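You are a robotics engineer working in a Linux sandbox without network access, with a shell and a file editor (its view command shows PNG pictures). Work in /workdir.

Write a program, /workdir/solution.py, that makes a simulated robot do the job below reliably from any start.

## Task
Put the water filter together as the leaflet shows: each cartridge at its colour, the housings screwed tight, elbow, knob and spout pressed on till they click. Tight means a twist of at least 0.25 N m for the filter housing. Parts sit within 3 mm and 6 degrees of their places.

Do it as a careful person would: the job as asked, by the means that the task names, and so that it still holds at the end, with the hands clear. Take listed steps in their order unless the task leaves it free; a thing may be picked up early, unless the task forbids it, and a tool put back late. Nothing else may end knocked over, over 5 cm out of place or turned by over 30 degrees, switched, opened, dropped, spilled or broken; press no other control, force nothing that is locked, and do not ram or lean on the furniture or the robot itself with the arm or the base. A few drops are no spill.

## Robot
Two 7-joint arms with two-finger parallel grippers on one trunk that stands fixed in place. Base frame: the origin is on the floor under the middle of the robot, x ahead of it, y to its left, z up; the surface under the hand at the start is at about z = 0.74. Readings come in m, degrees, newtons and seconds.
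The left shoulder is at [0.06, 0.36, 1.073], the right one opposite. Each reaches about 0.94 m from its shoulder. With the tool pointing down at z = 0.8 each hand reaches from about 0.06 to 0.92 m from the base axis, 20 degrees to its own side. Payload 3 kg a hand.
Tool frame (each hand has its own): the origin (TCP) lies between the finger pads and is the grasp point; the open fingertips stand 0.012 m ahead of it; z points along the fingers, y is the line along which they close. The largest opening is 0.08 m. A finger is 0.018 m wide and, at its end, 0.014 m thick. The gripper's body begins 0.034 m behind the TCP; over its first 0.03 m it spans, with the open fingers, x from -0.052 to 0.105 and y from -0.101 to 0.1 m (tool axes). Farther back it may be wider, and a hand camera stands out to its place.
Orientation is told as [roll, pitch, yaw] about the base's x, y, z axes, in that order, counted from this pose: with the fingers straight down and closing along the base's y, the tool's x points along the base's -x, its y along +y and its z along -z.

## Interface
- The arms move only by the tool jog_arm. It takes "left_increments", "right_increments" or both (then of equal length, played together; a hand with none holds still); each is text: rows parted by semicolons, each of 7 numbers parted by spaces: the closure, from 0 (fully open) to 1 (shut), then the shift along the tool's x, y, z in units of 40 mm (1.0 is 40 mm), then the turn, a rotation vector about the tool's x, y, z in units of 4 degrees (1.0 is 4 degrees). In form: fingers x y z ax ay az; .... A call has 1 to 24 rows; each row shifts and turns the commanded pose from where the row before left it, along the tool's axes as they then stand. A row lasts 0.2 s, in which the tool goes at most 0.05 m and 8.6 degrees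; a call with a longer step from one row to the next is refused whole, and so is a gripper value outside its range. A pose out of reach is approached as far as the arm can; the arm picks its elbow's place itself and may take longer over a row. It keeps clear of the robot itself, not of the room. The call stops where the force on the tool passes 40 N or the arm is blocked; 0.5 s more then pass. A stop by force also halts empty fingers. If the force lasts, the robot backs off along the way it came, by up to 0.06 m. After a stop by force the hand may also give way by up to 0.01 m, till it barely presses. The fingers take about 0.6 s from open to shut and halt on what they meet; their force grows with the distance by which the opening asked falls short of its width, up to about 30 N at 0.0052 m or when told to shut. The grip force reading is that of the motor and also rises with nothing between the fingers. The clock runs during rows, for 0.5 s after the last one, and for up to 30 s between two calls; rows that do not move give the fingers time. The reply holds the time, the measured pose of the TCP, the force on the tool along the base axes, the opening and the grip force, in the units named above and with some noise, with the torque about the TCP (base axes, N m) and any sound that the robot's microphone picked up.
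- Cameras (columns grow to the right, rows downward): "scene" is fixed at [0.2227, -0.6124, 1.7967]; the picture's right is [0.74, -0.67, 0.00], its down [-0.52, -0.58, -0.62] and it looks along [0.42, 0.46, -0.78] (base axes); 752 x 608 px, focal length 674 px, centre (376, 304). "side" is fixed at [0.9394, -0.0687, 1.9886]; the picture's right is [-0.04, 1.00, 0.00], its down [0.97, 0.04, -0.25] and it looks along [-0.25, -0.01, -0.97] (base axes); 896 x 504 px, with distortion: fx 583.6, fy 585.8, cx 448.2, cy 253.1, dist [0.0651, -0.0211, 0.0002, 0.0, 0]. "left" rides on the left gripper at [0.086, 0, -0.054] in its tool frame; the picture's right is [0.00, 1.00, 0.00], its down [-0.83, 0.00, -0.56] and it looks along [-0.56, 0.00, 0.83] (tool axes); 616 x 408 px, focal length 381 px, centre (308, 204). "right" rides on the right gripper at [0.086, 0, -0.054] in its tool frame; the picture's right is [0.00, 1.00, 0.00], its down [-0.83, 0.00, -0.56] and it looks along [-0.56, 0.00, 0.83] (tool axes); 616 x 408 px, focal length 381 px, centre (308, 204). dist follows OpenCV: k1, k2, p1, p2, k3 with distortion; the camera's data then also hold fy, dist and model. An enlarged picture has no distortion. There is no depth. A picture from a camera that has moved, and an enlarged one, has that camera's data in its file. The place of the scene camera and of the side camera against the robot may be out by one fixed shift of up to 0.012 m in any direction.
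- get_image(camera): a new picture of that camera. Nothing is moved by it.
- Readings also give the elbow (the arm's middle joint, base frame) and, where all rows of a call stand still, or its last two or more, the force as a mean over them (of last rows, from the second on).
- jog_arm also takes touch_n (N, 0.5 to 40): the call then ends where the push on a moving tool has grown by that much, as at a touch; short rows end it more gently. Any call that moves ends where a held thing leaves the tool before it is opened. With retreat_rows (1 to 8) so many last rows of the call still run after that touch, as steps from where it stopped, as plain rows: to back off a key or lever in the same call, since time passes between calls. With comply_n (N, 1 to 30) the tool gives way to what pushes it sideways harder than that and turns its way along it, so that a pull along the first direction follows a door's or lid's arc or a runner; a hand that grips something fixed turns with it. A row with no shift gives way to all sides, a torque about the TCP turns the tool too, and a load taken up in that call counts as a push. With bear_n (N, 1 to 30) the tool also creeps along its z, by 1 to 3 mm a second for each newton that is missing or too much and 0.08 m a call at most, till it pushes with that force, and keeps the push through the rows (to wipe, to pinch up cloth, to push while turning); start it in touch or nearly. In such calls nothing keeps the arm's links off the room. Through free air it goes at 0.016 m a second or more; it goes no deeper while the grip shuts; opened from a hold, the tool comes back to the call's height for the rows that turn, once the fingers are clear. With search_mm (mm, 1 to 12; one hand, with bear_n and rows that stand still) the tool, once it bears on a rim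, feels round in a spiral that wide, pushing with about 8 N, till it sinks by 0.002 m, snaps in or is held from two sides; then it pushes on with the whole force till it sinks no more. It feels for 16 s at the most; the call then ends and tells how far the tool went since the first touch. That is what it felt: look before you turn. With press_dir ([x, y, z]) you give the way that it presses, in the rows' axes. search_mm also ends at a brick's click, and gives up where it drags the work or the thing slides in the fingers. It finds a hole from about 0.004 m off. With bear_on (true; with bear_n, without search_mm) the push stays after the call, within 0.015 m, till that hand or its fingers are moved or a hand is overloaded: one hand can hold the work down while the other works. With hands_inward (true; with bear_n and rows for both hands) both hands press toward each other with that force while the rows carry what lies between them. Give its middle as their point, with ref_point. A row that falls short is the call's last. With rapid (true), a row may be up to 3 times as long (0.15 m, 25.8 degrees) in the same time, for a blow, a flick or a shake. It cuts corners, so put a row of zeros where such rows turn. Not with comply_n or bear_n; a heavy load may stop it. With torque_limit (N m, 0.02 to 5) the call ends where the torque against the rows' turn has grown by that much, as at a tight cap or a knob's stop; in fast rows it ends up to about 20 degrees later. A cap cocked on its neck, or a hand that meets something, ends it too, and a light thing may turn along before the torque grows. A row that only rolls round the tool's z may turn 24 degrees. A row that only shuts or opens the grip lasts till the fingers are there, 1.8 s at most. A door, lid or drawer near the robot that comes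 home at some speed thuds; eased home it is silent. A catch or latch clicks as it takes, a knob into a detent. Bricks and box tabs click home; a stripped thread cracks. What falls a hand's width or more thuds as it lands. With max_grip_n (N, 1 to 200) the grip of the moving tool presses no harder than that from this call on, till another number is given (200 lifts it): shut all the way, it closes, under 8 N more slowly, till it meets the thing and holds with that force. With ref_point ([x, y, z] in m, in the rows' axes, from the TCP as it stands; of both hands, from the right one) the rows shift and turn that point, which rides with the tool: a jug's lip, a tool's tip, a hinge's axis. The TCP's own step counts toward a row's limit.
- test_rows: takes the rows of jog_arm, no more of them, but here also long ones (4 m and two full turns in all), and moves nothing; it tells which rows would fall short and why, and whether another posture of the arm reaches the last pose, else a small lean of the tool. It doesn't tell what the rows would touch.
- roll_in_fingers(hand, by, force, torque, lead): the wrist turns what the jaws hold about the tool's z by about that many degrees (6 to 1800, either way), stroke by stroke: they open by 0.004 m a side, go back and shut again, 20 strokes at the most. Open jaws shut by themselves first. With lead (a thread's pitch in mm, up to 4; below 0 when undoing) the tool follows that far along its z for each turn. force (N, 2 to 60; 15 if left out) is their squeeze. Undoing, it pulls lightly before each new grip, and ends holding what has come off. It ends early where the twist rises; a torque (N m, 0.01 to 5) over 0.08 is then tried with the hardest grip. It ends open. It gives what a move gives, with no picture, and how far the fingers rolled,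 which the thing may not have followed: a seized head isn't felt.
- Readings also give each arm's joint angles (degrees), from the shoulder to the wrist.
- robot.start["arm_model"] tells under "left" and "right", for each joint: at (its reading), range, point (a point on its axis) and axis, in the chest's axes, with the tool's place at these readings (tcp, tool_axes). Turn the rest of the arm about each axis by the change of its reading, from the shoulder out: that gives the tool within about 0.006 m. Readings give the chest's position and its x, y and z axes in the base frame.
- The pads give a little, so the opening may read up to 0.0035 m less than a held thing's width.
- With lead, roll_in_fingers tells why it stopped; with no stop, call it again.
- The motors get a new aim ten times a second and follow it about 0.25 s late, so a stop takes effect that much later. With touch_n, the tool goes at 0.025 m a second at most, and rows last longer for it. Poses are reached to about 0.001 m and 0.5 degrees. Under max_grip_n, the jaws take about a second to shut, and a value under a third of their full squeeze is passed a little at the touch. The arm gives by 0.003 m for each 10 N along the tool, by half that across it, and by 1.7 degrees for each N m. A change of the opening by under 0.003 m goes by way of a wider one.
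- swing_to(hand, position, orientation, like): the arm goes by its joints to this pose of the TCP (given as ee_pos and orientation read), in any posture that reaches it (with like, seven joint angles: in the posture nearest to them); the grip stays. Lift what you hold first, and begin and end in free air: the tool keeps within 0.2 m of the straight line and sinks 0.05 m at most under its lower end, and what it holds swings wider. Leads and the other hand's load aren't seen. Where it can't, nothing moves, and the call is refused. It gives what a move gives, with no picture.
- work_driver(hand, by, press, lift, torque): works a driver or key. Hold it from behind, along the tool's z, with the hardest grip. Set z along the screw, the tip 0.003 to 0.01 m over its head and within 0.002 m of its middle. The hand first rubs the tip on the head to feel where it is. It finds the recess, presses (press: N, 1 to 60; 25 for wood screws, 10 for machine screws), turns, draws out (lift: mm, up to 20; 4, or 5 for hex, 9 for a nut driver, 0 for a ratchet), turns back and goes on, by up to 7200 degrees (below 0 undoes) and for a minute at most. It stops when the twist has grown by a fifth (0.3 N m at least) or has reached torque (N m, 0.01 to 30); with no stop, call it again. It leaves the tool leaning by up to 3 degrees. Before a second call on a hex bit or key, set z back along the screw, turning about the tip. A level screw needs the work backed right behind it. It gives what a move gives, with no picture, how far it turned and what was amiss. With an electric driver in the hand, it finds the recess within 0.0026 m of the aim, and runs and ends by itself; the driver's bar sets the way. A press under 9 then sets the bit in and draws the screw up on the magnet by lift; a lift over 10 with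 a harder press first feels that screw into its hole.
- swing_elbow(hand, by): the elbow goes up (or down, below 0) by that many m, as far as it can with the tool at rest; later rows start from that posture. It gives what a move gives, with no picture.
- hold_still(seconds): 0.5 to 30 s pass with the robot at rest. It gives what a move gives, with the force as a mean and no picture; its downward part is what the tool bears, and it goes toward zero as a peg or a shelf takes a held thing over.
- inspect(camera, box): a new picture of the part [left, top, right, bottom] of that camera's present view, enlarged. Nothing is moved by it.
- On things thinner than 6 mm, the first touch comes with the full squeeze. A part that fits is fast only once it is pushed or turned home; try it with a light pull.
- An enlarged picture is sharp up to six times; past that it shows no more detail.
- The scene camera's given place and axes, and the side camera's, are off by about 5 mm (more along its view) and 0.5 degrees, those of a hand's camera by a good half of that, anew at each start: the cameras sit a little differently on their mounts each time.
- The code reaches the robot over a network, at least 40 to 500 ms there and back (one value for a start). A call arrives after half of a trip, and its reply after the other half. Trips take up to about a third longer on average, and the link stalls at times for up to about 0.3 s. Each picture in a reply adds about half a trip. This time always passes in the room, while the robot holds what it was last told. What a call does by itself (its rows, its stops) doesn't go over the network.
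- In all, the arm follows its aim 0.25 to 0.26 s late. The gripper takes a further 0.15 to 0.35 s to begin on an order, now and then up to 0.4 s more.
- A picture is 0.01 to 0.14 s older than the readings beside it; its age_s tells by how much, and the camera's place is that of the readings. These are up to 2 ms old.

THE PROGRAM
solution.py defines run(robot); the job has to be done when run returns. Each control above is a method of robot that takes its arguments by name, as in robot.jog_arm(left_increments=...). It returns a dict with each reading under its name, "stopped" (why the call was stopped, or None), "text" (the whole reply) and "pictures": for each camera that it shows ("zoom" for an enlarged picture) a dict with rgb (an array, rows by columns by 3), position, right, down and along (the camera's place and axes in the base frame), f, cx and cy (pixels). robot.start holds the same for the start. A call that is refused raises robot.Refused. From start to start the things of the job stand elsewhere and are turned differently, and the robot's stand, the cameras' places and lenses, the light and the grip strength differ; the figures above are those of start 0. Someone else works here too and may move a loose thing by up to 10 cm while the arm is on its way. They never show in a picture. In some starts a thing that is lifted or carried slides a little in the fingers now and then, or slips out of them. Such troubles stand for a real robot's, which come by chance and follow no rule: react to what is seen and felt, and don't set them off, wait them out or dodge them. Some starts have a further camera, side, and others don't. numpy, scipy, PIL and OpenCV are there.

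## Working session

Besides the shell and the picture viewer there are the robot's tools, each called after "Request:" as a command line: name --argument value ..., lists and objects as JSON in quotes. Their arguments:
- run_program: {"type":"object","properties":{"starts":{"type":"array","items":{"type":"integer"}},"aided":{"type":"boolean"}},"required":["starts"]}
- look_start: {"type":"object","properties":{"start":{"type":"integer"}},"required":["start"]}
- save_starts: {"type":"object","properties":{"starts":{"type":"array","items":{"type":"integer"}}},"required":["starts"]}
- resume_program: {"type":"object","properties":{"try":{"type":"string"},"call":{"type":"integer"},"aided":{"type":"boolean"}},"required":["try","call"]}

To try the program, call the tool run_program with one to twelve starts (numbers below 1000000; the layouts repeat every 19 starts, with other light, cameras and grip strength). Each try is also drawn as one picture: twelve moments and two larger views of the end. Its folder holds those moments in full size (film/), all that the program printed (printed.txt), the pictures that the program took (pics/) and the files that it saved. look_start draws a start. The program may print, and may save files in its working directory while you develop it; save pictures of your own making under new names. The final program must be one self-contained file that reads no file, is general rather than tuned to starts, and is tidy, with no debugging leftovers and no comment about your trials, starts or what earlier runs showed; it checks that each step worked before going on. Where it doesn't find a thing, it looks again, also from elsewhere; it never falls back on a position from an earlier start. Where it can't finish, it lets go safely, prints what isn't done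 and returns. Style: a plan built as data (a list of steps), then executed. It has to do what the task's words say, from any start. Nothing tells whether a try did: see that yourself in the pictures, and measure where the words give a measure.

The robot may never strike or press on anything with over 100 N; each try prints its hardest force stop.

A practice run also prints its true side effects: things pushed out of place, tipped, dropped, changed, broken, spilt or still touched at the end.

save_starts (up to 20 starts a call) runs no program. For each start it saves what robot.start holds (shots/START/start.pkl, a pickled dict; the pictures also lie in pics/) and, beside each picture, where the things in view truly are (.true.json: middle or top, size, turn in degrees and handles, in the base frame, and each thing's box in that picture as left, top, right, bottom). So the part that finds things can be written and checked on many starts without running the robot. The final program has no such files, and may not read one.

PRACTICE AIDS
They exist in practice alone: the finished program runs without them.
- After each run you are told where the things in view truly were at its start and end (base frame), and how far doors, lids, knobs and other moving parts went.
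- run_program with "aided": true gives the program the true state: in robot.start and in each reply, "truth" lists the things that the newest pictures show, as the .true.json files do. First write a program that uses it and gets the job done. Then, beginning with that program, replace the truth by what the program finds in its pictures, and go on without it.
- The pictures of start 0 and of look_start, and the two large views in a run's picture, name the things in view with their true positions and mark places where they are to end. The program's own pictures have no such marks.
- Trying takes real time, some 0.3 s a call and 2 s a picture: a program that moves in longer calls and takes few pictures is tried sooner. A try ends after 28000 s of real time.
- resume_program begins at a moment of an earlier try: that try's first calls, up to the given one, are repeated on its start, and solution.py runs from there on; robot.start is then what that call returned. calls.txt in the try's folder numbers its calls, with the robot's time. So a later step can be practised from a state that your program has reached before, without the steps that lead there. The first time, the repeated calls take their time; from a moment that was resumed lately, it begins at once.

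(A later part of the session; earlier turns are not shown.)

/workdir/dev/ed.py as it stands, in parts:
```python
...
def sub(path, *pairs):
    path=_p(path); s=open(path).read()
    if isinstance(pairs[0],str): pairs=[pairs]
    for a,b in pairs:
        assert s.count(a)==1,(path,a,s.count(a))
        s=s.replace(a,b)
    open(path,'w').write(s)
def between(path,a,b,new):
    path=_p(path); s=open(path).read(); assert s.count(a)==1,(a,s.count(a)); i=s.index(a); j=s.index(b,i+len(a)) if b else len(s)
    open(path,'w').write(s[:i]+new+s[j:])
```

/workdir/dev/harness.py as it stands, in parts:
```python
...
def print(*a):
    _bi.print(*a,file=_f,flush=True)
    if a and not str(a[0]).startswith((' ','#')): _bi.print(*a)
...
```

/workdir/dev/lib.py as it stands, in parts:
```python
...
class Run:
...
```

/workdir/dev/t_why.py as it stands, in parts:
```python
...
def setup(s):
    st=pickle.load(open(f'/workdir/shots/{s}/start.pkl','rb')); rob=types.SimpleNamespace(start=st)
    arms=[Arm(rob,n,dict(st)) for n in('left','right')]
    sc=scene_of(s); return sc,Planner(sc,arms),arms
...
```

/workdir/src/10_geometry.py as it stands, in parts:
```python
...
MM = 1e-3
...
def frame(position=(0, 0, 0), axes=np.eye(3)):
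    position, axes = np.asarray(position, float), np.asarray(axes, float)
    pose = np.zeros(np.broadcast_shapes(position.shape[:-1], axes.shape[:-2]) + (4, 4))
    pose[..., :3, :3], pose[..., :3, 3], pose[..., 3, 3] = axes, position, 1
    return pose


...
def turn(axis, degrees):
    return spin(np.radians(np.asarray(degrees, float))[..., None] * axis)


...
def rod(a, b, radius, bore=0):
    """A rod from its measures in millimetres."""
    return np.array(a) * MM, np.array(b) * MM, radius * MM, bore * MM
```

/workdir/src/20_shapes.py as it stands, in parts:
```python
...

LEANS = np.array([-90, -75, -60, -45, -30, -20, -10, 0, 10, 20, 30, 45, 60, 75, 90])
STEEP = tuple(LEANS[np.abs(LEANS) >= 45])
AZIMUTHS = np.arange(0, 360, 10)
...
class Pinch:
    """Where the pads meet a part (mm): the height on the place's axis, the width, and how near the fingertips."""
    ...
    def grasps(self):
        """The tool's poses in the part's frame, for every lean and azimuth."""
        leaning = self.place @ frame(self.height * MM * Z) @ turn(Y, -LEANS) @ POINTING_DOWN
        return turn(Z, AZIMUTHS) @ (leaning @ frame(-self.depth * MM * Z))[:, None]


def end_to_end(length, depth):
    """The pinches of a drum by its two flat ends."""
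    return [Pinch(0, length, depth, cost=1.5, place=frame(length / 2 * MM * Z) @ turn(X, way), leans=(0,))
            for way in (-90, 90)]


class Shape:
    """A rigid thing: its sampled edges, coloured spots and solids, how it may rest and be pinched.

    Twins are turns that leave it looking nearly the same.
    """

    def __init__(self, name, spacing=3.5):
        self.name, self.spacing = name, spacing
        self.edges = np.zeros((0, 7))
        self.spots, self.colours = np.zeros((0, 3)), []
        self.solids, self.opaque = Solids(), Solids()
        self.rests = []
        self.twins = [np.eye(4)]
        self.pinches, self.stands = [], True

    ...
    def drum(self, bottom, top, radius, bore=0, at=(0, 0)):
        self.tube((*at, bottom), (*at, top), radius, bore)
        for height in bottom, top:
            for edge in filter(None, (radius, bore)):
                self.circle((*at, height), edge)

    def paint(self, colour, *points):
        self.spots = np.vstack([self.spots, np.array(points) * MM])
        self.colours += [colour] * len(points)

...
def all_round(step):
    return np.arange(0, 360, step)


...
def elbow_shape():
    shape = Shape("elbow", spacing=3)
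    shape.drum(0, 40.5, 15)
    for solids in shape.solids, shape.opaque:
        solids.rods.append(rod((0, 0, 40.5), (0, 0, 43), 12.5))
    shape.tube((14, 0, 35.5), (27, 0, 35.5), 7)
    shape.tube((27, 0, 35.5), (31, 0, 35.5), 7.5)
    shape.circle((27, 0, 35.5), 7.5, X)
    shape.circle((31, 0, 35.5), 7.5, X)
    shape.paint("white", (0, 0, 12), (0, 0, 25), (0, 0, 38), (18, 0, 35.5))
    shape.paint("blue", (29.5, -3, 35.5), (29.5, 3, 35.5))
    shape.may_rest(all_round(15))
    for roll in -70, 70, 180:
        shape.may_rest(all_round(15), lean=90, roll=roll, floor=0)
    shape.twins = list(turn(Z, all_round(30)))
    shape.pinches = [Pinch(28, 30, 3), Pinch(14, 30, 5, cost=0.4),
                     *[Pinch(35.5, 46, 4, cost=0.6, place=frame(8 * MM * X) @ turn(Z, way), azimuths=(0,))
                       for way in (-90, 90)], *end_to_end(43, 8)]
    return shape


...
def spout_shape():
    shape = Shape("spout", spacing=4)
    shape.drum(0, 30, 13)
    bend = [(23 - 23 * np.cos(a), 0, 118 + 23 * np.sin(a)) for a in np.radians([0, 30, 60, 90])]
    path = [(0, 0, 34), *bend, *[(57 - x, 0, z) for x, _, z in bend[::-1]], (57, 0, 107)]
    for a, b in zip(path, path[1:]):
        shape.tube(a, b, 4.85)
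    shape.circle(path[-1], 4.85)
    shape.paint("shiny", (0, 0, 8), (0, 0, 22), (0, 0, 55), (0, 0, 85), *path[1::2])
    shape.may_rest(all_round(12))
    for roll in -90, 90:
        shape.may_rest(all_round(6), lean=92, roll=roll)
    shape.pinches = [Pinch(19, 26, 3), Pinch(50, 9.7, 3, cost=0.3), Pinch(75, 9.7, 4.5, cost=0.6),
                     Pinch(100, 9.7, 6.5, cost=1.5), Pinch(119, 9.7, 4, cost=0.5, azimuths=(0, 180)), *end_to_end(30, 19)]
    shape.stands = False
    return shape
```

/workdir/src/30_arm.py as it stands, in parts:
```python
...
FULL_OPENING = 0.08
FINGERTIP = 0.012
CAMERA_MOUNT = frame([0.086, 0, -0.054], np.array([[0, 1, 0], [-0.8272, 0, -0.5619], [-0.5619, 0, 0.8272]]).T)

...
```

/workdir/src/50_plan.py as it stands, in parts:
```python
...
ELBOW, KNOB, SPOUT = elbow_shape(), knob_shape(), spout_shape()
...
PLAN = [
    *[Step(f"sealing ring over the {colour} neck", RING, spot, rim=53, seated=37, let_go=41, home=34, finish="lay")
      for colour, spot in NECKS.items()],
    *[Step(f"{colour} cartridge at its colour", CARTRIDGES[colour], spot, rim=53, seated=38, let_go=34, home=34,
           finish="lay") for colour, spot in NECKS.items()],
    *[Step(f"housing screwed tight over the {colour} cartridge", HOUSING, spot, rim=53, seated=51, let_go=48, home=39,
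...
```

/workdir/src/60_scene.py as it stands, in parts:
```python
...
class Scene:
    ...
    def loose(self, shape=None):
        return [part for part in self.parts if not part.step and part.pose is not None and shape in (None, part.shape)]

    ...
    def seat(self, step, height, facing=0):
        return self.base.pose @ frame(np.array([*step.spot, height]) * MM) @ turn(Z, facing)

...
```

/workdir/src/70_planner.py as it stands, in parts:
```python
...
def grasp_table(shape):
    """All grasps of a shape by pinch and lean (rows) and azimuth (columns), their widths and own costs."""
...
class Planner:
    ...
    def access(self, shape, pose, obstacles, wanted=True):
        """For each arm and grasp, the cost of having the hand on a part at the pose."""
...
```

```bash
cd /workdir; sed -n 135,158p src/20_shapes.py; cat dev/lib.py dev/sm dev/ln dev/ed.py dev/t_why.py dev/t_top.py dev/t_plan.py dev/plan_all.sh dev/t_watch.py dev/t_load.py dev/t_scene.py; ls runs | tail -30; ls
```

```text
    shape.drum(DECK, 49, 11, 7.4, PORT)
    shape.drum(DECK, 37.5, 9, at=STEM)
    for place, bottom, top, radius in (STEM, 37.5, 54, 4), (POST, DECK, 56, 6):
        shape.tube((*place, bottom), (*place, top), radius)
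        shape.circle((*place, top - 0.5), radius - 0.5)
    shape.may_rest(np.arange(-30, 31, 3), floor=0)
    return shape


def board_shape(*fixtures):
    shape = Shape("board", spacing=12)
    shape.solids = Solids([rod((x, y, BOARD), (x, y, top), radius) for x, y, top, radius in fixtures],
                          [block((-150, 150), (-122.5, 122.5), (0, BOARD))])
    shape.polygon(*[(150 * x, 122.5 * y, BOARD) for x, y in ((-1, -1), (1, -1), (1, 1), (-1, 1))])
    shape.paint("wood", *grid([-135, 0, 135], [-110, 0, 110], [BOARD]))
    shape.may_rest(np.arange(-30, 31, 2), floor=0)
    return shape


def leaflet_shape():
    """The leaflet on its stand, from the middle of its lower edge; the wall is right behind it."""
    shape = Shape("leaflet", spacing=12)
    shape.solids.boxes += [block((0, 300), (-211, 211), (-5, 0), turn(Y, -60.3)),
                           block((150, 190), (-211, 211), (0, 262))]
import glob,pickle,time,types,sys
for _f in sorted(glob.glob('/workdir/src/*.py')): exec(compile(open(_f).read(),_f,'exec'))
class FakeArm:
    def __init__(s,n): s.name=n; s.lens=np.eye(4); s.mount=CAMERA_MOUNT
def load(s):
    d=pickle.load(open(f'/workdir/data/{s}.pkl','rb')); arms={n:FakeArm(n) for n in('left','right')}; V=[]
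    for p in d['pics']:
        a=arms[p['hand']]; a.tool=p['tool']; a.opening=p['opening']; V.append(View(p,a))
    return d,arms,V
def overlay(v,items,scale=1,crop=None):
    im=np.clip(v.rgb,0,255).astype('u1')
    im=cv2.resize(im,None,fx=scale,fy=scale,interpolation=cv2.INTER_CUBIC)
    for it in items:
        sh,pose=it[:2]; col=it[2] if len(it)>2 else (0,255,0)
        P,_=sh.outline(pose,origin(v.camera)); ok=v.shows(P,sh.opaque.at(pose))
        for u in (v.project(P[ok])[0]+.5)*scale-.5: cv2.circle(im,(int(u[0]*8),int(u[1]*8)),6,col,-1,shift=3)
    if crop is not None:
        c=((v.project(crop[0][None])[0][0]+.5)*scale); im=cv2.getRectSubPix(im,(crop[1],crop[1]),(float(round(c[0]))+.5,float(round(c[1]))+.5))
    return im
def sheet(ims,name,cols=3,s=1):
    h=max(i.shape[0] for i in ims);w=max(i.shape[1] for i in ims)
    ims=[np.pad(i,((0,h-i.shape[0]),(0,w-i.shape[1]),(0,0))) for i in ims]
    while len(ims)%cols: ims.append(ims[0]*0)
    im=np.vstack([np.hstack(ims[i:i+cols]) for i in range(0,len(ims),cols)])
    cv2.imwrite('/workdir/view/'+name,cv2.resize(im,None,fx=s,fy=s,interpolation=cv2.INTER_AREA)[...,::-1])
def scene_of(s):
    D=pickle.load(open(f'/workdir/data/scene{s}.pkl','rb')); sc=Scene(); sc.base.pose=D['base']; sc.table=D['base'][2,3]; sc.leaflet.pose=D['leaflet']; sc.room=Solids(*D['room'])
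    for k,b in sc.boards.items(): b.pose=D['boards'][k]
    for p,q in zip(sc.parts,D['parts']): p.pose=q
    sc.room+=Solids(boxes=[block((-400, 400), (-1200, -660), (0, 120), sc.base.pose)])
    return sc
def loaded(s):
    d,arms,V=load(s); l=pickle.load(open('/workdir/data/cal.pkl','rb'))[s][1]
    for n in arms: arms[n].lens=l[n]
    return d,arms,V
np.set_printoptions(precision=1,suppress=True,linewidth=200)
NAMES={'housing':'filter housing','blue cartridge':'mineral cartridge','black cartridge':'carbon cartridge','white cartridge':'sediment cartridge','ring':'sealing ring','knob':'tap knob','elbow':'inlet elbow','strainer':'thimble strainer','spout':'swivel spout','base':'water filter base'}
class Run:
    def __init__(s,name):
        s.start,s.tape=pickle.load(open(f'/workdir/runs/{name}/tape.pkl','rb')); s.off,s.events=pickle.load(open(f'/workdir/runs/{name}/events.pkl','rb')); s.off*=s.off>5
    def fitter(s,e,when='before'):
        D=e[when]; f=Fitter(types.SimpleNamespace(start=s.start)); sc=f.scene
        sc.base.pose=D['base']; sc.table=D['base'][2,3]; sc.leaflet.pose=D['leaflet']; sc.room=Solids(*D['room']); sc.beyond=Solids(*D['beyond'])
        for k,b in sc.boards.items(): b.pose=D['boards'][k]
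        for p,(q,i,l) in zip(sc.parts,D['parts']): p.pose,p.step,p.last_seen=q,None if i is None else PLAN[i],l
        f.arms[0].readings.update(D['readings'])
        for a,d,(i,h) in zip(f.arms,D['arms'],e['hold' if when=='before' else 'hold2']): a.__dict__.update(d); a.hold=h; a.load=None if i is None else sc.parts[i]
        return f
    def view(s,f,n):
        name,k,r=s.tape[n-1-s.off]; a=f.arms[k['camera']=='right']; return View(list(r['pictures'].values())[0],a)
    def event(s,n,kind=None):
        return next(e for e in s.events if e['after']['n']==n and kind in(None,e['kind']))
    def show(s,n,kind=None,scale=2):
        e=s.event(n,kind); f0,f1=s.fitter(e),s.fitter(e,'after'); v=s.view(f1,n); items=[]
        for f,col in(f0,(255,255,0)),(f1,(0,255,0)):
            a=f.arms[v.arm.name=='right']
            if e['kind']=='see_load': items.append((a.load.shape,v.tool@a.hold,col))
            elif e['kind']=='see_base': items.append((BASE,f.scene.base.pose,col))
            elif f.scene.parts[e['part']].pose is not None: items.append((f.scene.parts[e['part']].shape,f.scene.parts[e['part']].pose,col))
        return overlay(v,items,scale)
#!/bin/bash
# sm RUN FROMSTEP [TOSTEP]: summary with call numbers
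awk -v a="# STEP $2 " -v b="# STEP ${3:-99} " 'index($0,a)==1{p=1} index($0,b)==1{p=0} /^ +[0-9]+ /{n=$1; if(p&&/heard|left the tool|limit at|blocked|REFUSED|search_mm/){s=$0; sub(/.* w /,"w ",s); print n,substr(s,1,90)}; next} p&&!/^# base True/{print n,$0}' /workdir/runs/$1/log.txt | sed -E "s/ +/ /g; s/\[ /[/g; s/, /,/g; s/'//g; s/stopped in row ([0-9]+) \((left|right) hand\): /r\1 /; s/; the commanded pose.*//; s/ hd [^ ]*$//; s/# //; s/the force on the tool changed by as much as was asked/TOUCH/; s/cartridge/c/g" | cut -c1-150
#!/bin/bash
# ln RUN A B : log lines of calls A..B
awk -v a=$2 -v b=$3 '$1+0==a{p=1} $1+0>b{p=0} p' /workdir/runs/$1/log.txt | grep -v " get_image \| inspect " | sed -E "s/ +/ /g; s/jog_a //; s/\[ /[/g; s/, /,/g; s/'//g; s/stopped in row ([0-9]+) \((left|right) hand\): /r\1 /; s/; the commanded pose.*//" | cut -c1-${4:-190}
def _p(path): return path if path.startswith('/') else '/workdir/src/'+path.replace('.py','')+'.py'
def sub(path, *pairs):
    path=_p(path); s=open(path).read()
    if isinstance(pairs[0],str): pairs=[pairs]
    for a,b in pairs:
        assert s.count(a)==1,(path,a,s.count(a))
        s=s.replace(a,b)
    open(path,'w').write(s)
def between(path,a,b,new):
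    path=_p(path); s=open(path).read(); assert s.count(a)==1,(a,s.count(a)); i=s.index(a); j=s.index(b,i+len(a)) if b else len(s)
    open(path,'w').write(s[:i]+new+s[j:])
from lib import *
def setup(s):
    st=pickle.load(open(f'/workdir/shots/{s}/start.pkl','rb')); rob=types.SimpleNamespace(start=st)
    arms=[Arm(rob,n,dict(st)) for n in('left','right')]
    sc=scene_of(s); return sc,Planner(sc,arms),arms
if __name__=='__main__':
  for a in sys.argv[1:]:
    s,name=a.split(':'); s=int(s); sc,pl,arms=setup(s)
    k=min(i for i,st in enumerate(PLAN) if st.shape.name.startswith(name))
    for step in PLAN[:k]:
        for p in sc.loose(step.shape)[:1]: p.step=step; p.pose=sc.seat(step,step.home,step.facing or 0)
    for part in sc.loose(PLAN[k].shape):
        if tilt(part.pose)<10: continue
        G,W,O=grasp_table(part.shape); ob=sc.solids(part)
        r,c=np.nonzero(np.isfinite(O)); tools=part.pose@G[r,c]; ok=tools[:,2,2]<0.1
        room=np.full(len(r),np.inf); room[ok]=pl.room_cost(tools[ok],W[r][ok],ob)
        reach=np.array([a.linkage.solve(tools)[1] for a in arms]); full=np.array([pl.arm_cost(a,tools,ob)[0] for a in arms])
        ax=part.pose[:3,2]
        print(s,part.shape.name,'base',origin(sc.base.pose)*1e3,'origin',origin(part.pose)*1e3,'bearing %.0f tilt %.0f'%(np.degrees(np.arctan2(ax[1],ax[0])),tilt(part.pose)),'y_up %.1f'%part.pose[2,1],'room',np.isfinite(room).sum(),'reach',(reach&np.isfinite(room)).sum(1),'ok',np.isfinite(full+room).sum(1))
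        tot=(full+room+O[r,c]).min(0)
        print('    ',[f"p{r[i]//15} a{LEANS[r[i]%15]} z{AZIMUTHS[c[i]]} c{tot[i]:.1f}" for i in np.argsort(tot)[:7] if np.isfinite(tot[i])])
from t_why import *
ims=[]
for s in map(int,sys.argv[1:]):
    sc,pl,arms=setup(s); im=np.full((500,560,3),255,'u1')
    cy=sc.base.pose[1,3]-0.25*(1 if s!=8 else -0.2)
    px=lambda P:np.int32(np.stack([280-(P[...,1]-cy)*800,(1.05-P[...,0])*800],-1))
    for th,col in [(sc.base,(0,0,0)),(sc.leaflet,(0,160,0))]+[(b,(200,120,0)) for b in sc.boards.values()]+[(p,(0,0,255) if tilt(p.pose)<10 else (255,0,0)) for p in sc.parts if p.pose is not None]:
        if th.pose is None: continue
        for u in px(th.shape.outline(th.pose,np.array([0.7,0,50]))[0]): cv2.circle(im,tuple(u.tolist()),1,col,-1)
        if th in sc.boards.values():
            for a,b,r,_ in th.shape.solids.at(th.pose).rods: cv2.circle(im,tuple(px(a).tolist()),int(r*800),col,1)
    for box,h in sc.base.shape.solids.at(sc.base.pose).boxes: cv2.polylines(im,[px(placed(box,h*np.array([[1,1,0],[1,-1,0],[-1,-1,0],[-1,1,0]])))],True,(0,0,0))
    for a in arms: cv2.circle(im,tuple(px(a.linkage.shoulder).tolist()),int(.806*800),(200,0,200),1)
    cv2.putText(im,str(s),(5,25),0,0.9,(0,0,0),2); cv2.rectangle(im,(0,0),(559,499),(0,0,0)); ims.append(im)
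sheet(ims,'top.png',cols=3,s=0.9)
from lib import *
for s in map(int,sys.argv[1:]):
    st=pickle.load(open(f'/workdir/shots/{s}/start.pkl','rb')); rob=types.SimpleNamespace(start=st)
    arms=[Arm(rob,n,dict(st)) for n in('left','right')]
    sc=scene_of(s); pl=Planner(sc,arms); out=[]; t0=time.time()
    for step in PLAN:
        for k in range(6):
            if not sc.loose(step.shape): out.append(f'{step.shape.name}:MISSING'); break
            mv=pl.next_move(step)
            if not mv: out.append(f'{step.shape.name}:FAIL'); break
            part,leg=mv
            G,W,O=grasp_table(part.shape); r,c=np.argwhere(np.abs(G-leg.grasp).max((2,3))<1e-9)[0]
            pk=leg.start@leg.grasp; pt=leg.site.pose@turn(Z,leg.facing)@leg.grasp
            fin=leg.site.final and leg.site.step is step
            out.append(f"{part.shape.name[:3]}{'' if fin else '>seat' if leg.site.step else '>stand' if tilt(leg.site.pose)<5 else '>lie'}:{leg.arm.name[0]} p{r//len(LEANS)} a{LEANS[r%len(LEANS)]} t{180-tilt(pk):.0f} r{lean_and_roll(pk)[1]:.0f}/{lean_and_roll(pt)[1]:.0f} c{leg.cost:.1f}")
            part.pose=leg.site.pose@turn(Z,leg.facing)
            if leg.site.step and not fin: part.pose=sc.seat(step,step.home+2,leg.facing)
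            if fin: part.step=step; part.pose=sc.seat(step,step.home,leg.facing); break
    print(s,f'{time.time()-t0:.0f}s',' | '.join(out),flush=True)
#!/bin/bash
cd /workdir/dev; export OMP_NUM_THREADS=1
A=${1:-"0 1 2 3 4 5 6 7 8 9"}; B=${2:-"10 11 12 13 14 15 16 17 18"}
python t_plan.py $A > /tmp/plan_a.txt 2>&1 & python t_plan.py $B > /tmp/plan_b.txt 2>&1; wait
cat /tmp/plan_a.txt /tmp/plan_b.txt | python -c "
import sys,re
for l in sys.stdin:
    p=l.strip().split(' | '); h=p[0].split(' ',2); p[0]=h[-1]
    print(*h[:2],' | '.join(x for x in p if '>' in x or not re.search(r' c[01]\.\d$',x)))"
from lib import *
for r in sys.argv[1:]:
    R=Run(r); prev=None
    for e in R.events:
        p0=prev; prev=e['kind']
        if e['kind']!='watch' or p0 not in('see_base',): continue
        n=e['after']['n']; e['before']['room']=([],e['before']['room'][1]); f=R.fitter(e); v=R.view(f,n); part=f.scene.parts[e['part']]; sh=part.shape
        step=min([s for s in PLAN if s.shape is sh],key=lambda s:f.scene.misfit(part,s)[0])
        f.look=lambda *a:v
        try: f.watch(v.arm,part,guesses=f.scene.ways_to_sit(step,part))
        except Trouble as t: print(n,t); continue
        T=[t for t in e['truth'] if t['name']==NAMES[sh.name]]
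        t=min(T,key=lambda t:norm(part.middle-t['centre']))
        print(n,sh.name[:9],np.array(f.scene.misfit(part,step)),f.scene.on_seat(part,step),round(merit(sh,part.pose,[v],f.scene.solids(part),False),2),'err',(part.middle-t['centre'])*1e3,t['tilt'])
from lib import *
for r in sys.argv[1:]:
    R=Run(r); last=None
    for e in R.events:
        if e['kind']!='see_load': last=None if e['kind']=='watch' else last; continue
        n=e['after']['n']; e['before']['room']=([],e['before']['room'][1]); f=R.fitter(e); v=R.view(f,n); a=v.arm
        if last is not None: a.hold=last
        h0=a.hold; t0=time.time(); f.see_load(a,v); last=a.hold; p=v.tool@a.hold; sh=a.load.shape
        T=[t for t in e['truth'] if t['name']==NAMES[sh.name]]
        if not T: continue
        t=min(T,key=lambda t:norm(origin(p)-t['centre']))
        print(n,sh.name[:9],(origin(a.hold)-origin(h0))*1e3,np.degrees(turn_vector(a.hold@inverse(h0))),'ev',round(evidence(sh,p,[v],f.scene.solids(a.load))),'err',(placed(p,sh.middle)-t['centre'])*1e3,round(tilt(p),1),t['tilt'],round(time.time()-t0,1))
from lib import *
cal=pickle.load(open('/workdir/data/cal.pkl','rb'))
NAMES={'housing':'filter housing','blue cartridge':'mineral cartridge','black cartridge':'carbon cartridge','white cartridge':'sediment cartridge','ring':'sealing ring','knob':'tap knob','elbow':'inlet elbow','strainer':'thimble strainer','spout':'swivel spout','leaflet':'leaflet'}
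for s in map(int,sys.argv[1:]):
    d,arms,V=load(s); t0=time.time(); base,l=cal[s]
    for n in arms: arms[n].lens=l[n]
    W=[V[i] for i in(0,3,4,5,6,7,8,11,12,13,14,15)]
    sc=Scene(); sc.base.pose=base; sc.find_furniture(W); t1=time.time(); sc.find_parts(W)
    txt=''
    for p in sc.parts+[sc.leaflet]:
        if p.pose is None: txt+=f' {p.shape.name}:MISSING'; continue
        t=min([t for t in d['truth'] if t['name']==NAMES[p.shape.name]],key=lambda t:norm(p.middle-t['centre'])); e=(p.middle-t['centre'])*1e3
        if p is sc.leaflet: e[0]+=22
        txt+=f" {p.shape.name[:3]}:{merit(p.shape,p.pose,W,sc.solids(p)):.2f}"+(f'(BAD {e.round()})' if norm(e)>6 else '')
    print(s,txt,[b.pose is not None for b in sc.boards.values()],f'{t1-t0:.0f}s {time.time()-t1:.0f}s',flush=True)
    pickle.dump(dict(base=base,leaflet=sc.leaflet.pose,boards={k:b.pose for k,b in sc.boards.items()},parts=[p.pose for p in sc.parts],room=(sc.room.rods,sc.room.boxes)),open(f'/workdir/data/scene{s}.pkl','wb'))
012_start6
013_start6
014_start11
014_start2
014_start6
015_start6
016_start6
017_start11
017_start2
017_start3
017_start5
017_start6
017_start9
018_start6
019_start17
019_start6
019_start7
019_start8
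020_start0
020_start1
020_start10
020_start14
020_start16
020_start18
020_start2
020_start3
020_start4
020_start5
020_start7
020_start8
build.sh
data
dev
ex.py
exlib.py
mont.py
pics
runs
shots
solution.py
src
start0
tr.py
view
```

View /workdir/start0/pics/000_side.png

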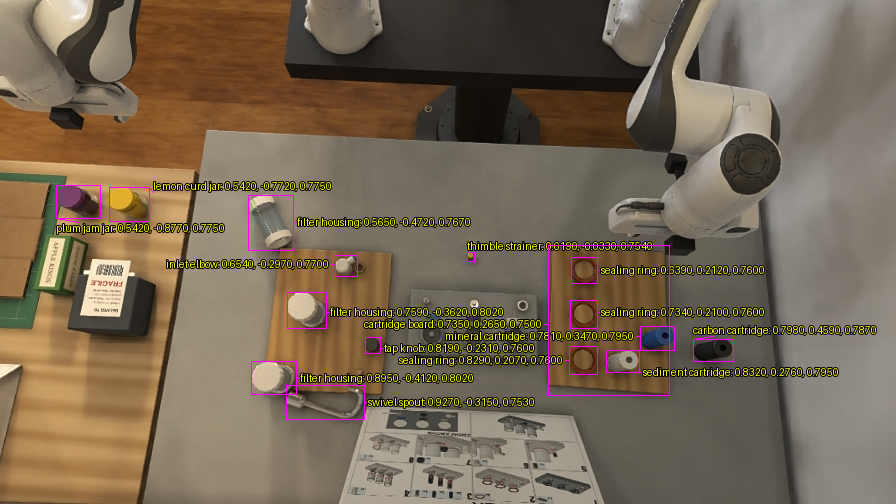

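```bash
cd /workdir; grep -h "^# STEP\|^# END" runs/020_start14/log.txt runs/020_start18/log.txt runs/017_start9/log.txt | cut -c1-120; cat dev/jt.py; cd dev; python - <<'E'
from lib import *
R=Run('020_start14')
import collections
print(collections.Counter((n,tuple(r.get('pictures',{}))) for n,k,r in R.tape))
E
OMP_NUM_THREADS=1 python t_why.py $(for s in $(seq 0 18); do echo $s:spout; done) | grep -v "^   "
```

```text
# STEP 10 elbow clicked onto the inlet at call 46 real 309s cpu 48s
# STEP 11 knob clicked onto its stem at call 164 real 672s cpu 78s
# STEP 12 spout clicked onto its post at call 206 real 774s cpu 80s
# END real 984s cpu 90s pics 73
# STEP 10 elbow clicked onto the inlet at call 45 real 328s cpu 50s
# STEP 11 knob clicked onto its stem at call 138 real 587s cpu 63s
# STEP 12 spout clicked onto its post at call 195 real 692s cpu 66s
# END real 886s cpu 79s pics 70
# STEP 0 sealing ring over the white neck at call 47 real 166s cpu 37s
# STEP 1 sealing ring over the black neck at call 84 real 247s cpu 42s
# STEP 2 sealing ring over the blue neck at call 118 real 314s cpu 46s
# STEP 3 white cartridge at its colour at call 152 real 381s cpu 51s
# STEP 4 black cartridge at its colour at call 186 real 449s cpu 56s
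# STEP 5 blue cartridge at its colour at call 220 real 523s cpu 59s
# STEP 6 housing screwed tight over the white cartridge at call 254 real 629s cpu 65s
# STEP 7 housing screwed tight over the black cartridge at call 452 real 1362s cpu 71s
# STEP 8 housing screwed tight over the blue cartridge at call 673 real 2049s cpu 77s
# END real 2403s cpu 128s pics 157
import sys,pickle,numpy as np
np.set_printoptions(precision=0,suppress=True,linewidth=200)
st,tape=pickle.load(open(f'/workdir/runs/{sys.argv[1]}/tape.pkl','rb')); off=pickle.load(open(f'/workdir/runs/{sys.argv[1]}/events.pkl','rb'))[0]
for i in range(int(sys.argv[2]),int(sys.argv[3])+1):
    name,k,r=tape[i-1-off]
    if 'camera' in k: continue
    h=k.get('hand') or ('left' if 'left_increments' in k else 'right')
    print(i,name[:5],h[0],k.get(h+'_increments','').count(';')+1,np.array(r[h+'_ee_pos'])*1e3,np.array(r[h+'_orientation']),'J',np.array(r[h+'_joint angles']),'E',np.array(r[h+'_elbow'])*1e3,(r['stopped'] or '')[:int(sys.argv[4]) if len(sys.argv)>4 else 70].replace('stopped in row','r'))
Counter({('jog_arm', ()): 149, ('swing_to', ()): 70, ('inspect', ('zoom',)): 28, ('get_image', ('left',)): 27, ('get_image', ('right',)): 18, ('hold_still', ()): 3})
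0 spout base [766.5 -22.9 741.1] origin [ 930.8 -393.   755.4] bearing 76 tilt 92 y_up 1.0 room 24 reach [0 2] ok [0 2]
1 spout base [666.7 -22.5 740.7] origin [ 850.1 -336.7  753.2] bearing 139 tilt 88 y_up 1.0 room 11 reach [0 8] ok [0 8]
2 spout base [666.8 128.3 740.1] origin [ 899.7 -142.9  754.1] bearing 147 tilt 89 y_up 1.0 room 9 reach [0 3] ok [0 3]
3 spout base [666.6  27.6 741.2] origin [ 716.4 -283.6  765.6] bearing 7 tilt 95 y_up 1.0 room 51 reach [ 0 42] ok [ 0 42]
4 spout base [666.9 -71.8 740.6] origin [ 887.3 -490.6  752.2] bearing 106 tilt 91 y_up 1.0 room 24 reach [ 0 10] ok [ 0 10]
5 spout base [666.5 128.1 740. ] origin [911.4 -72.8 757.2] bearing -157 tilt 94 y_up 1.0 room 3 reach [0 3] ok [0 3]
6 spout base [716.8 -21.7 741.4] origin [ 840.7 -199.1  764.6] bearing -97 tilt 94 y_up 1.0 room 16 reach [ 0 13] ok [ 0 13]
7 spout base [667.4  28.5 740.5] origin [ 909.  -217.8  752.3] bearing 179 tilt 89 y_up 1.0 room 17 reach [ 0 12] ok [ 0 12]
10 spout base [666.9  77.6 740.7] origin [ 828.6 -284.3  755.1] bearing 83 tilt 91 y_up 1.0 room 20 reach [0 9] ok [0 9]
11 spout base [717.4 -21.2 740.8] origin [ 764.2 -287.1  764.3] bearing -13 tilt 95 y_up 1.0 room 34 reach [ 0 24] ok [ 0 24]
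12 spout base [716.9 -22.4 740.9] origin [ 870.6 -231.4  763.3] bearing -173 tilt 93 y_up 1.0 room 13 reach [ 0 12] ok [ 0 12]
13 spout base [666.6 127.1 740.4] origin [672.  -87.8 763.2] bearing -60 tilt 94 y_up 1.0 room 34 reach [12 33] ok [12 33]
14 spout base [666.7 -21.3 740.4] origin [ 664.  -381.5  764.4] bearing 10 tilt 95 y_up 1.0 room 44 reach [ 0 43] ok [ 0 43]
16 spout base [666.7 -72.2 740.8] origin [ 826.6 -356.6  758.9] bearing 92 tilt 94 y_up 1.0 room 16 reach [0 9] ok [0 9]
17 spout base [667.4 128.4 740.8] origin [ 667.7 -191.3  763.5] bearing -6 tilt 94 y_up 1.0 room 56 reach [ 3 50] ok [ 3 50]
18 spout base [716.6  78.  740.7] origin [ 910.  -226.6  753.4] bearing -180 tilt 89 y_up 1.0 room 22 reach [0 5] ok [0 5]
```

```bash
cd /workdir; grep -n "stopped in row\|stopped" runs/020_start5/log.txt | grep -v TOUCH | cut -c1-330 | head; dev/sm 020_start5 12 | head -40
```

```text
247:   198 t330 jog_a r (5, '1.00')  [532.3 245.9 936.9] [0.5, -18.8, 0.2] F [-0.1, -0.3, 0.4] M [0.0, 0.0, 0.03] w 0.0002 ['stopped in row 5 (right hand): the held thing left the tool; the commanded pose is now the measured one']
373:   309 t561 jog_a r (1, '1.00') {'max_grip_n': 200} [ 602.  -409.   773.8] [-5.1, 12.7, 69.3] F [0.21, 0.91, 3.81] M [-0.01, -0.03, 0.02] w 0.0001 ['stopped in row 1 (right hand): the force on the tool passed its limit at 40 N (the readings are from after the']
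119 STEP 12 spout clicked onto its post at call 119 real 486s cpu 57s
119 LEG spout [855.9 -123.1 752.6] tilt 94 -> [570.5 44.4 753.5] right p3 a-90 t4 r23/0 c17.8
126 watch spout [912.3 -73.3 757.6] err [3.9 1.2 -0.5] tilt 94.7/95
136 load spout dtool [-0. 0.2 0.5] [0.2 0.5 -0.2] sup 0.60 err [2.4 -1. -1.3] tilt 89.4/91
146 watch spout [572.6 43.2 754.3] err [4. -0.5 -1.5] tilt 93.5/94
146 carried spout None
146 LEG spout [502. 19.5 748.5] tilt 94 -> seat left p0 a-75 t19 r-1/-160 c10.3
153 watch spout [571.1 43. 755.7] err [2.5 -0.3 -0.8] tilt 93.9/94
162 load spout dtool [1.1 -0.3 -3.4] [-0.1 -5.4 0.3] sup 0.73 err [4.1 1.1 -1. ] tilt 5.6/1
162 base False [0. 0. 0.] 0.14 sup 0.02 err [-0.6 1.7 17.3] tilt 0.0/0
167 spout clicke..nto its post: the base is not to be seen
171 load spout dtool [-0.2 0.3 0.1] [-0. 0.1 -0.4] sup 0.78 err [1. -0.3 -4.4] tilt 91.7/87
184 LEG spout [481.6 219.9 750.6] tilt 94 -> seat right p0 a-75 t19 r0/-180 c10.1
191 watch spout [552.1 244.7 755.2] err [2.9 -1.1 0.4] tilt 93.8/94
198 w 0.0002 [r5 the held thing left the tool
198 spout clicke..nto its post: the spout slipped out
221 LEG spout [500.9 222.8 752.3] tilt 95 -> seat left p0 a-75 t21 r16/-160 c10.4
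227 watch spout [561.5 266.2 755.3] err [2.7 0.1 3. ] tilt 93.1/94
237 load spout dtool [0.8 -0. -3.7] [0. -6.3 -0. ] sup 0.69 err [1. 0.8 -0. ] tilt 6.4/1
237 base False [0. 0. 0.] 0.14 sup 0.02 err [-0.6 1.7 17.3] tilt 0.0/0
242 spout clicke..nto its post: the base is not to be seen
246 load spout dtool [-0.4 -0.1 0.2] [-0.1 0.2 0.2] sup 0.74 err [0.8 0.6 -1.5] tilt 91.8/87
259 LEG spout [481.1 218.6 751. ] tilt 95 -> seat right p0 a-75 t20 r1/-180 c11.9
266 watch spout [551.3 244.3 755.1] err [2.3 -0.2 1.4] tilt 93.6/94
276 load spout dtool [1.2 -0.4 -4. ] [-0. -6. 0.4] sup 0.69 err [2.7 0. -0.6] tilt 6.1/1
276 base False [0. 0. 0.] 0.14 sup 0.00 err [-0.6 1.7 17.3] tilt 0.0/0
281 spout clicke..nto its post: the base is not to be seen
285 load spout dtool [-0.1 -0. 1.9] [0.1 0.9 -0.1] sup 0.67 err [1.2 -1.6 3. ] tilt 91.2/91
298 LEG spout [540.4 -419.1 751.4] tilt 94 -> [532.6 87.1 753.5] right p6 a-90 t9 r71/135 c16.7
304 watch spout [615.8 -418.9 755.5] err [2.4 -0.9 0.2] tilt 95.3/94
309 w 0.0001 [r1 the force on the tool passed its limit at 40 N (
309 spout clicke..nto its post: the fingers closed to 0.000 m on the spout
309 CRASH RuntimeError: harness limit
309 
309 END real 1032s cpu 137s pics 86
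```

```bash
cd /workdir/dev; python - <<'E'
from ed import *
sub('20_shapes',[
('''class Shape:
    """A rigid thing: its sampled edges, coloured spots and solids, how it may rest and be pinched.

    Twins are turns that leave it looking nearly the same.
''','''def both_ways(place, width, depth, cost, leans):
    """The pinches at a place off the part's axis, with the hand's camera on either side."""
    return [Pinch(0, width, depth, cost, place @ turn(Z, way), (0,), leans) for way in (0, 180)]


class Shape:
    """A rigid thing: its sampled edges, coloured spots and solids, how it may rest and be pinched.

    Twins are turns that leave it looking nearly the same.  What mirrors in a glossy thing looks like its edges.
'''),
("self.pinches, self.stands = [], True","self.pinches, self.stands, self.glossy = [], True, False"),
('''                     *[Pinch(35.5, 46, 4, cost=0.6, place=frame(8 * MM * X) @ turn(Z, way), azimuths=(0,))
                       for way in (-90, 90)], *end_to_end(43, 8)]''',
'''                     *both_ways(frame([8 * MM, 0, 35.5 * MM]) @ turn(Z, 90), 46, 4, 0.6, LEANS), *end_to_end(43, 8)]'''),
('''    for solids in shape.solids, shape.opaque:
        solids.rods.append(rod((0, 0, 40.5), (0, 0, 43), 12.5))
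''','''    shape.dome(40.5, 43, 12.5)
'''),
('''    def paint(self, colour, *points):''','''    def dome(self, bottom, top, radius):
        """A rounded end, which shows no sharp edge."""
        for solids in self.solids, self.opaque:
            solids.rods.append(rod((0, 0, bottom), (0, 0, top), radius))

    def paint(self, colour, *points):'''),
('''    shape.drum(0, 30, 13)
''','''    shape.drum(0, 30, 13)
    shape.dome(30, 33, 9)
'''),
])
between('20_shapes','''    shape.pinches = [Pinch(19, 26, 3)''','''    return shape''','''    shape.twins = list(turn(Z, all_round(12)))
    shape.pinches = [Pinch(19, 26, 3), Pinch(50, 9.7, 3, cost=0.3), Pinch(75, 9.7, 4.5, cost=0.6), Pinch(100, 9.7, 6.5, cost=1.5),
                     *both_ways(frame([8 * MM, 0, 133 * MM]), 9.7, 3, 0.5, (-10, 0, 10))]
    for spot, slope in (bend[1], -60), (bend[2], -30), ((28.5, 0, 141), 0), ((53.9, 0, 129.5), 60):
        for side in -90, 90:
            place = frame(np.array(spot) * MM) @ turn(Y, slope) @ turn(X, side)
            shape.pinches += both_ways(place, 9.7, 9.3, 2.5, (-30, -20, -10, 0, 10, 20, 30))
    shape.stands, shape.glossy = False, True
''')
E
cat > t_why2.py <<'E'
from t_why import *
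for s in map(int,sys.argv[1:]):
    sc,pl,arms=setup(s)
    for step in PLAN[:12]:
        for p in sc.loose(step.shape)[:1]: p.step=step; p.pose=sc.seat(step,step.home,step.facing or 0)
    for part in sc.loose(SPOUT):
        G,W,O=grasp_table(part.shape); A=(pl.access(SPOUT,part.pose,sc.solids(part),np.isfinite(O))+O).min(0)
        print(s,[f"p{p} a{LEANS[a]} z{AZIMUTHS[c]} c{B.min():.1f}" for p,B in enumerate(A.reshape(-1,15,36)) if np.isfinite(B.min()) for a,c in [np.unravel_index(B.argmin(),B.shape)]])
E
OMP_NUM_THREADS=1 python t_why2.py $(seq 0 18)
```

```text
0 ['p5 a0 z320 c2.0']
1 ['p5 a0 z330 c1.9', 'p6 a0 z170 c1.7']
2 ['p5 a0 z320 c2.1', 'p6 a0 z150 c3.0']
3 ['p0 a75 z280 c1.2', 'p1 a90 z280 c2.1', 'p2 a90 z280 c2.6', 'p3 a90 z280 c3.5', 'p5 a0 z10 c1.7', 'p6 a0 z190 c1.7']
4 ['p3 a75 z260 c3.3', 'p5 a0 z330 c2.4', 'p6 a0 z150 c1.7']
5 ['p3 a-75 z90 c3.1']
6 ['p2 a75 z270 c2.5', 'p3 a75 z270 c3.4', 'p5 a0 z10 c1.7', 'p6 a0 z190 c1.7']
7 ['p1 a-75 z90 c2.9', 'p2 a-75 z90 c1.7', 'p3 a-90 z90 c3.7']
8 ['p1 a-45 z280 c1.2', 'p2 a-30 z200 c1.0', 'p3 a-20 z190 c1.6', 'p4 a0 z180 c0.5']
9 ['p1 a-45 z280 c1.2', 'p2 a-30 z190 c1.0', 'p3 a-20 z180 c1.6', 'p4 a0 z180 c0.5']
10 ['p5 a0 z350 c1.7', 'p6 a0 z170 c1.7']
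11 ['p0 a-90 z100 c1.6', 'p1 a-90 z100 c2.4', 'p5 a0 z0 c1.7', 'p6 a0 z200 c1.8']
12 ['p0 a-75 z90 c1.3', 'p2 a-90 z90 c2.6', 'p3 a60 z270 c3.9']
13 ['p0 a60 z270 c1.1', 'p1 a75 z270 c1.9', 'p2 a60 z270 c2.2', 'p3 a75 z270 c3.0', 'p5 a0 z350 c1.7', 'p6 a0 z190 c1.8']
14 ['p0 a60 z270 c0.8', 'p1 a75 z270 c1.7', 'p2 a75 z270 c2.2', 'p3 a90 z270 c3.3', 'p5 a0 z0 c1.7', 'p6 a0 z180 c1.7']
16 ['p5 a0 z0 c1.7', 'p6 a0 z180 c1.7']
17 ['p0 a60 z270 c0.8', 'p1 a-75 z90 c1.6', 'p2 a-75 z90 c1.9', 'p3 a90 z270 c3.0', 'p5 a0 z0 c1.7', 'p6 a0 z190 c1.8']
18 ['p0 a60 z270 c1.3', 'p3 a-75 z90 c3.3']Traceback (most recent call last):
  File "<stdin>", line 2, in <module>
  File "/workdir/dev/ed.py", line 5, in sub
    for a,b in pairs:
        ^^^
ValueError: too many values to unpack (expected 2)
```

```bash
cd /workdir/dev; sed -i 's/    if isinstance(pairs\[0\],str): pairs=\[pairs\]/    if isinstance(pairs[0],str): pairs=[pairs]\n    elif isinstance(pairs[0],list): pairs=pairs[0]/' ed.py; python - <<'E'
from ed import *
sub('20_shapes',[
('''class Shape:
    """A rigid thing: its sampled edges, coloured spots and solids, how it may rest and be pinched.

    Twins are turns that leave it looking nearly the same.
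''','''def both_ways(place, width, depth, cost, leans):
    """The pinches at a place off the part's axis, with the hand's camera on either side."""
    return [Pinch(0, width, depth, cost, place @ turn(Z, way), (0,), leans) for way in (0, 180)]


class Shape:
    """A rigid thing: its sampled edges, coloured spots and solids, how it may rest and be pinched.

    Twins are turns that leave it looking nearly the same.  What mirrors in a glossy thing looks like its edges.
'''),
("self.pinches, self.stands = [], True","self.pinches, self.stands, self.glossy = [], True, False"),
('''                     *[Pinch(35.5, 46, 4, cost=0.6, place=frame(8 * MM * X) @ turn(Z, way), azimuths=(0,))
                       for way in (-90, 90)], *end_to_end(43, 8)]''',
'''                     *both_ways(frame([8 * MM, 0, 35.5 * MM]) @ turn(Z, 90), 46, 4, 0.6, LEANS), *end_to_end(43, 8)]'''),
('''    for solids in shape.solids, shape.opaque:
        solids.rods.append(rod((0, 0, 40.5), (0, 0, 43), 12.5))
''','''    shape.dome(40.5, 43, 12.5)
'''),
('''    def paint(self, colour, *points):''','''    def dome(self, bottom, top, radius):
        """A rounded end, which shows no sharp edge."""
        for solids in self.solids, self.opaque:
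            solids.rods.append(rod((0, 0, bottom), (0, 0, top), radius))

    def paint(self, colour, *points):'''),
('''    shape.drum(0, 30, 13)
''','''    shape.drum(0, 30, 13)
    shape.dome(30, 33, 9)
'''),
])
between('20_shapes','''    shape.pinches = [Pinch(19, 26, 3)''','''    return shape''','''    shape.twins = list(turn(Z, all_round(12)))
    shape.pinches = [Pinch(19, 26, 3), Pinch(50, 9.7, 3, cost=0.3), Pinch(75, 9.7, 4.5, cost=0.6), Pinch(100, 9.7, 6.5, cost=1.5),
                     *both_ways(frame([8 * MM, 0, 133 * MM]), 9.7, 3, 0.5, (-10, 0, 10))]
    for spot, slope in (bend[1], -60), (bend[2], -30), ((28.5, 0, 141), 0), ((53.9, 0, 129.5), 60):
        for side in -90, 90:
            place = frame(np.array(spot) * MM) @ turn(Y, slope) @ turn(X, side)
            shape.pinches += both_ways(place, 9.7, 9.3, 2.5, (-30, -20, -10, 0, 10, 20, 30))
    shape.stands, shape.glossy = False, True
''')
E
OMP_NUM_THREADS=1 python t_why2.py $(seq 0 18)
```

```text
0 []
1 ['p7 a30 z0 c5.6', 'p10 a-30 z0 c4.3', 'p14 a0 z0 c3.5', 'p15 a0 z0 c2.6', 'p18 a-20 z0 c3.7', 'p19 a-20 z0 c3.5']
2 ['p18 a-20 z0 c3.3', 'p19 a20 z0 c3.3']
3 ['p0 a75 z280 c1.2', 'p1 a90 z280 c2.1', 'p2 a90 z280 c2.6', 'p3 a90 z280 c3.5', 'p6 a30 z0 c2.8', 'p7 a-30 z0 c3.4', 'p10 a30 z0 c3.0', 'p11 a-30 z0 c3.1']
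4 ['p3 a75 z260 c3.3', 'p10 a-30 z0 c3.2', 'p11 a30 z0 c4.2', 'p14 a0 z0 c3.4', 'p15 a0 z0 c3.2', 'p18 a-20 z0 c3.1', 'p19 a20 z0 c3.1']
5 ['p3 a-75 z90 c3.1']
6 ['p2 a75 z270 c2.5', 'p3 a75 z270 c3.4', 'p14 a0 z0 c3.2', 'p15 a0 z0 c3.2', 'p18 a20 z0 c3.2', 'p19 a-30 z0 c3.5']
7 ['p1 a-75 z90 c2.9', 'p2 a-75 z90 c1.7', 'p3 a-90 z90 c3.7', 'p10 a-30 z0 c3.7', 'p14 a0 z0 c2.8', 'p15 a0 z0 c2.7', 'p18 a20 z0 c3.6', 'p19 a-20 z0 c3.6']
8 ['p1 a-45 z280 c1.2', 'p2 a-30 z200 c1.0', 'p3 a-20 z190 c1.6', 'p4 a-10 z0 c0.6', 'p5 a0 z0 c0.5', 'p8 a-30 z0 c3.5', 'p9 a30 z0 c3.5', 'p16 a-10 z0 c3.8', 'p17 a10 z0 c3.7', 'p20 a20 z0 c4.1', 'p21 a-30 z0 c4.6']
9 ['p1 a-45 z280 c1.2', 'p2 a-30 z190 c1.0', 'p3 a-20 z180 c1.6', 'p4 a-10 z0 c0.8', 'p5 a0 z0 c0.5', 'p8 a-30 z0 c3.6', 'p9 a30 z0 c3.6', 'p12 a-30 z0 c3.5', 'p13 a30 z0 c3.5', 'p16 a-20 z0 c3.7', 'p17 a20 z0 c3.7', 'p20 a30 z0 c4.1', 'p21 a-30 z0 c4.1']
10 ['p14 a-30 z0 c3.8', 'p15 a20 z0 c3.0']
11 ['p0 a-90 z100 c1.6', 'p1 a-90 z100 c2.4', 'p6 a30 z0 c2.8', 'p7 a-30 z0 c3.2']
12 ['p0 a-75 z90 c1.3', 'p2 a-90 z90 c2.6', 'p3 a60 z270 c3.9', 'p6 a-30 z0 c4.5', 'p10 a-30 z0 c3.7', 'p11 a-30 z0 c4.7', 'p14 a0 z0 c2.8', 'p15 a0 z0 c2.8', 'p18 a-20 z0 c3.4', 'p19 a20 z0 c3.4']
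13 ['p0 a60 z270 c1.1', 'p1 a75 z270 c1.9', 'p2 a60 z270 c2.2', 'p3 a75 z270 c3.0', 'p6 a30 z0 c4.4', 'p7 a-30 z0 c3.8', 'p14 a0 z0 c2.9', 'p15 a0 z0 c3.4', 'p18 a-20 z0 c3.1', 'p19 a-20 z0 c3.3']
14 ['p0 a60 z270 c0.8', 'p1 a75 z270 c1.7', 'p2 a75 z270 c2.2', 'p3 a90 z270 c3.3', 'p6 a30 z0 c4.1', 'p7 a-30 z0 c4.6', 'p10 a30 z0 c5.0', 'p11 a-30 z0 c3.6', 'p14 a0 z0 c2.6', 'p15 a0 z0 c2.6', 'p18 a-20 z0 c3.1', 'p19 a20 z0 c3.0']
16 ['p15 a-10 z0 c4.1', 'p18 a-30 z0 c5.0', 'p19 a30 z0 c5.2']
17 ['p0 a60 z270 c0.8', 'p1 a-75 z90 c1.6', 'p2 a-75 z90 c1.9', 'p3 a90 z270 c3.0', 'p6 a30 z0 c4.0', 'p7 a-30 z0 c4.0', 'p10 a30 z0 c4.4', 'p11 a-30 z0 c3.7', 'p14 a10 z0 c2.6', 'p15 a-10 z0 c2.8', 'p18 a-20 z0 c2.9', 'p19 a20 z0 c2.8']
18 ['p0 a60 z270 c1.3', 'p3 a-75 z90 c3.3', 'p6 a-30 z0 c4.3', 'p7 a30 z0 c5.2', 'p10 a-30 z0 c3.4', 'p11 a30 z0 c4.8', 'p14 a0 z0 c2.6', 'p15 a0 z0 c2.6', 'p18 a20 z0 c3.0', 'p19 a-20 z0 c3.0']
```

```bash
cd /workdir/dev; python - <<'E'
from ed import *
sub('20_shapes',[
("leaning @ frame(-self.depth * MM * Z))","leaning @ frame(np.multiply.outer(self.depth, -MM * Z)))"),
('''    for spot, slope in (bend[1], -60), (bend[2], -30), ((28.5, 0, 141), 0), ((53.9, 0, 129.5), 60):
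        for side in -90, 90:
            place = frame(np.array(spot) * MM) @ turn(Y, slope) @ turn(X, side)
            shape.pinches += both_ways(place, 9.7, 9.3, 2.5, (-30, -20, -10, 0, 10, 20, 30))
''','''    leans = np.radians(np.minimum(np.abs(LEANS), 45))
    grazing = FINGERTIP / MM - (3.8 - 7 * np.sin(leans)) / np.cos(leans)
    for spot, slope, cost in ((28.5, 0, 141), 0, 2), (bend[2], -30, 3.5), ((45.5, 0, 137.9), 30, 3.5):
        for side in -90, 90:
            place = frame(np.array(spot) * MM) @ turn(Y, slope) @ turn(X, side)
            shape.pinches += both_ways(place, 9.7, grazing, cost, LEANS[np.abs(LEANS) <= 45])
'''),
("LEANS = np.array(","FINGERTIP = 0.012\nLEANS = np.array("),
])
sub('30_arm',"FINGERTIP = 0.012\n","")
E
grep -n FINGERTIP ../src/*; OMP_NUM_THREADS=1 python t_why2.py 0 1 2 4 5 6 10 16
```

```text
../src/20_shapes.py:5:FINGERTIP = 0.012
../src/20_shapes.py:274:    grazing = FINGERTIP / MM - (3.8 - 7 * np.sin(leans)) / np.cos(leans)
0 []
1 ['p6 a-20 z0 c2.8', 'p7 a-10 z0 c2.2']
2 []
4 ['p3 a75 z260 c3.3', 'p6 a-10 z0 c3.0', 'p7 a10 z0 c2.7']
5 ['p3 a-75 z90 c3.1']
6 ['p2 a75 z270 c2.5', 'p3 a75 z270 c3.4', 'p6 a10 z0 c2.8', 'p7 a-10 z0 c2.8']
10 ['p6 a-30 z0 c2.7', 'p7 a20 z0 c2.3']
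16 ['p7 a-10 z0 c3.6']
```

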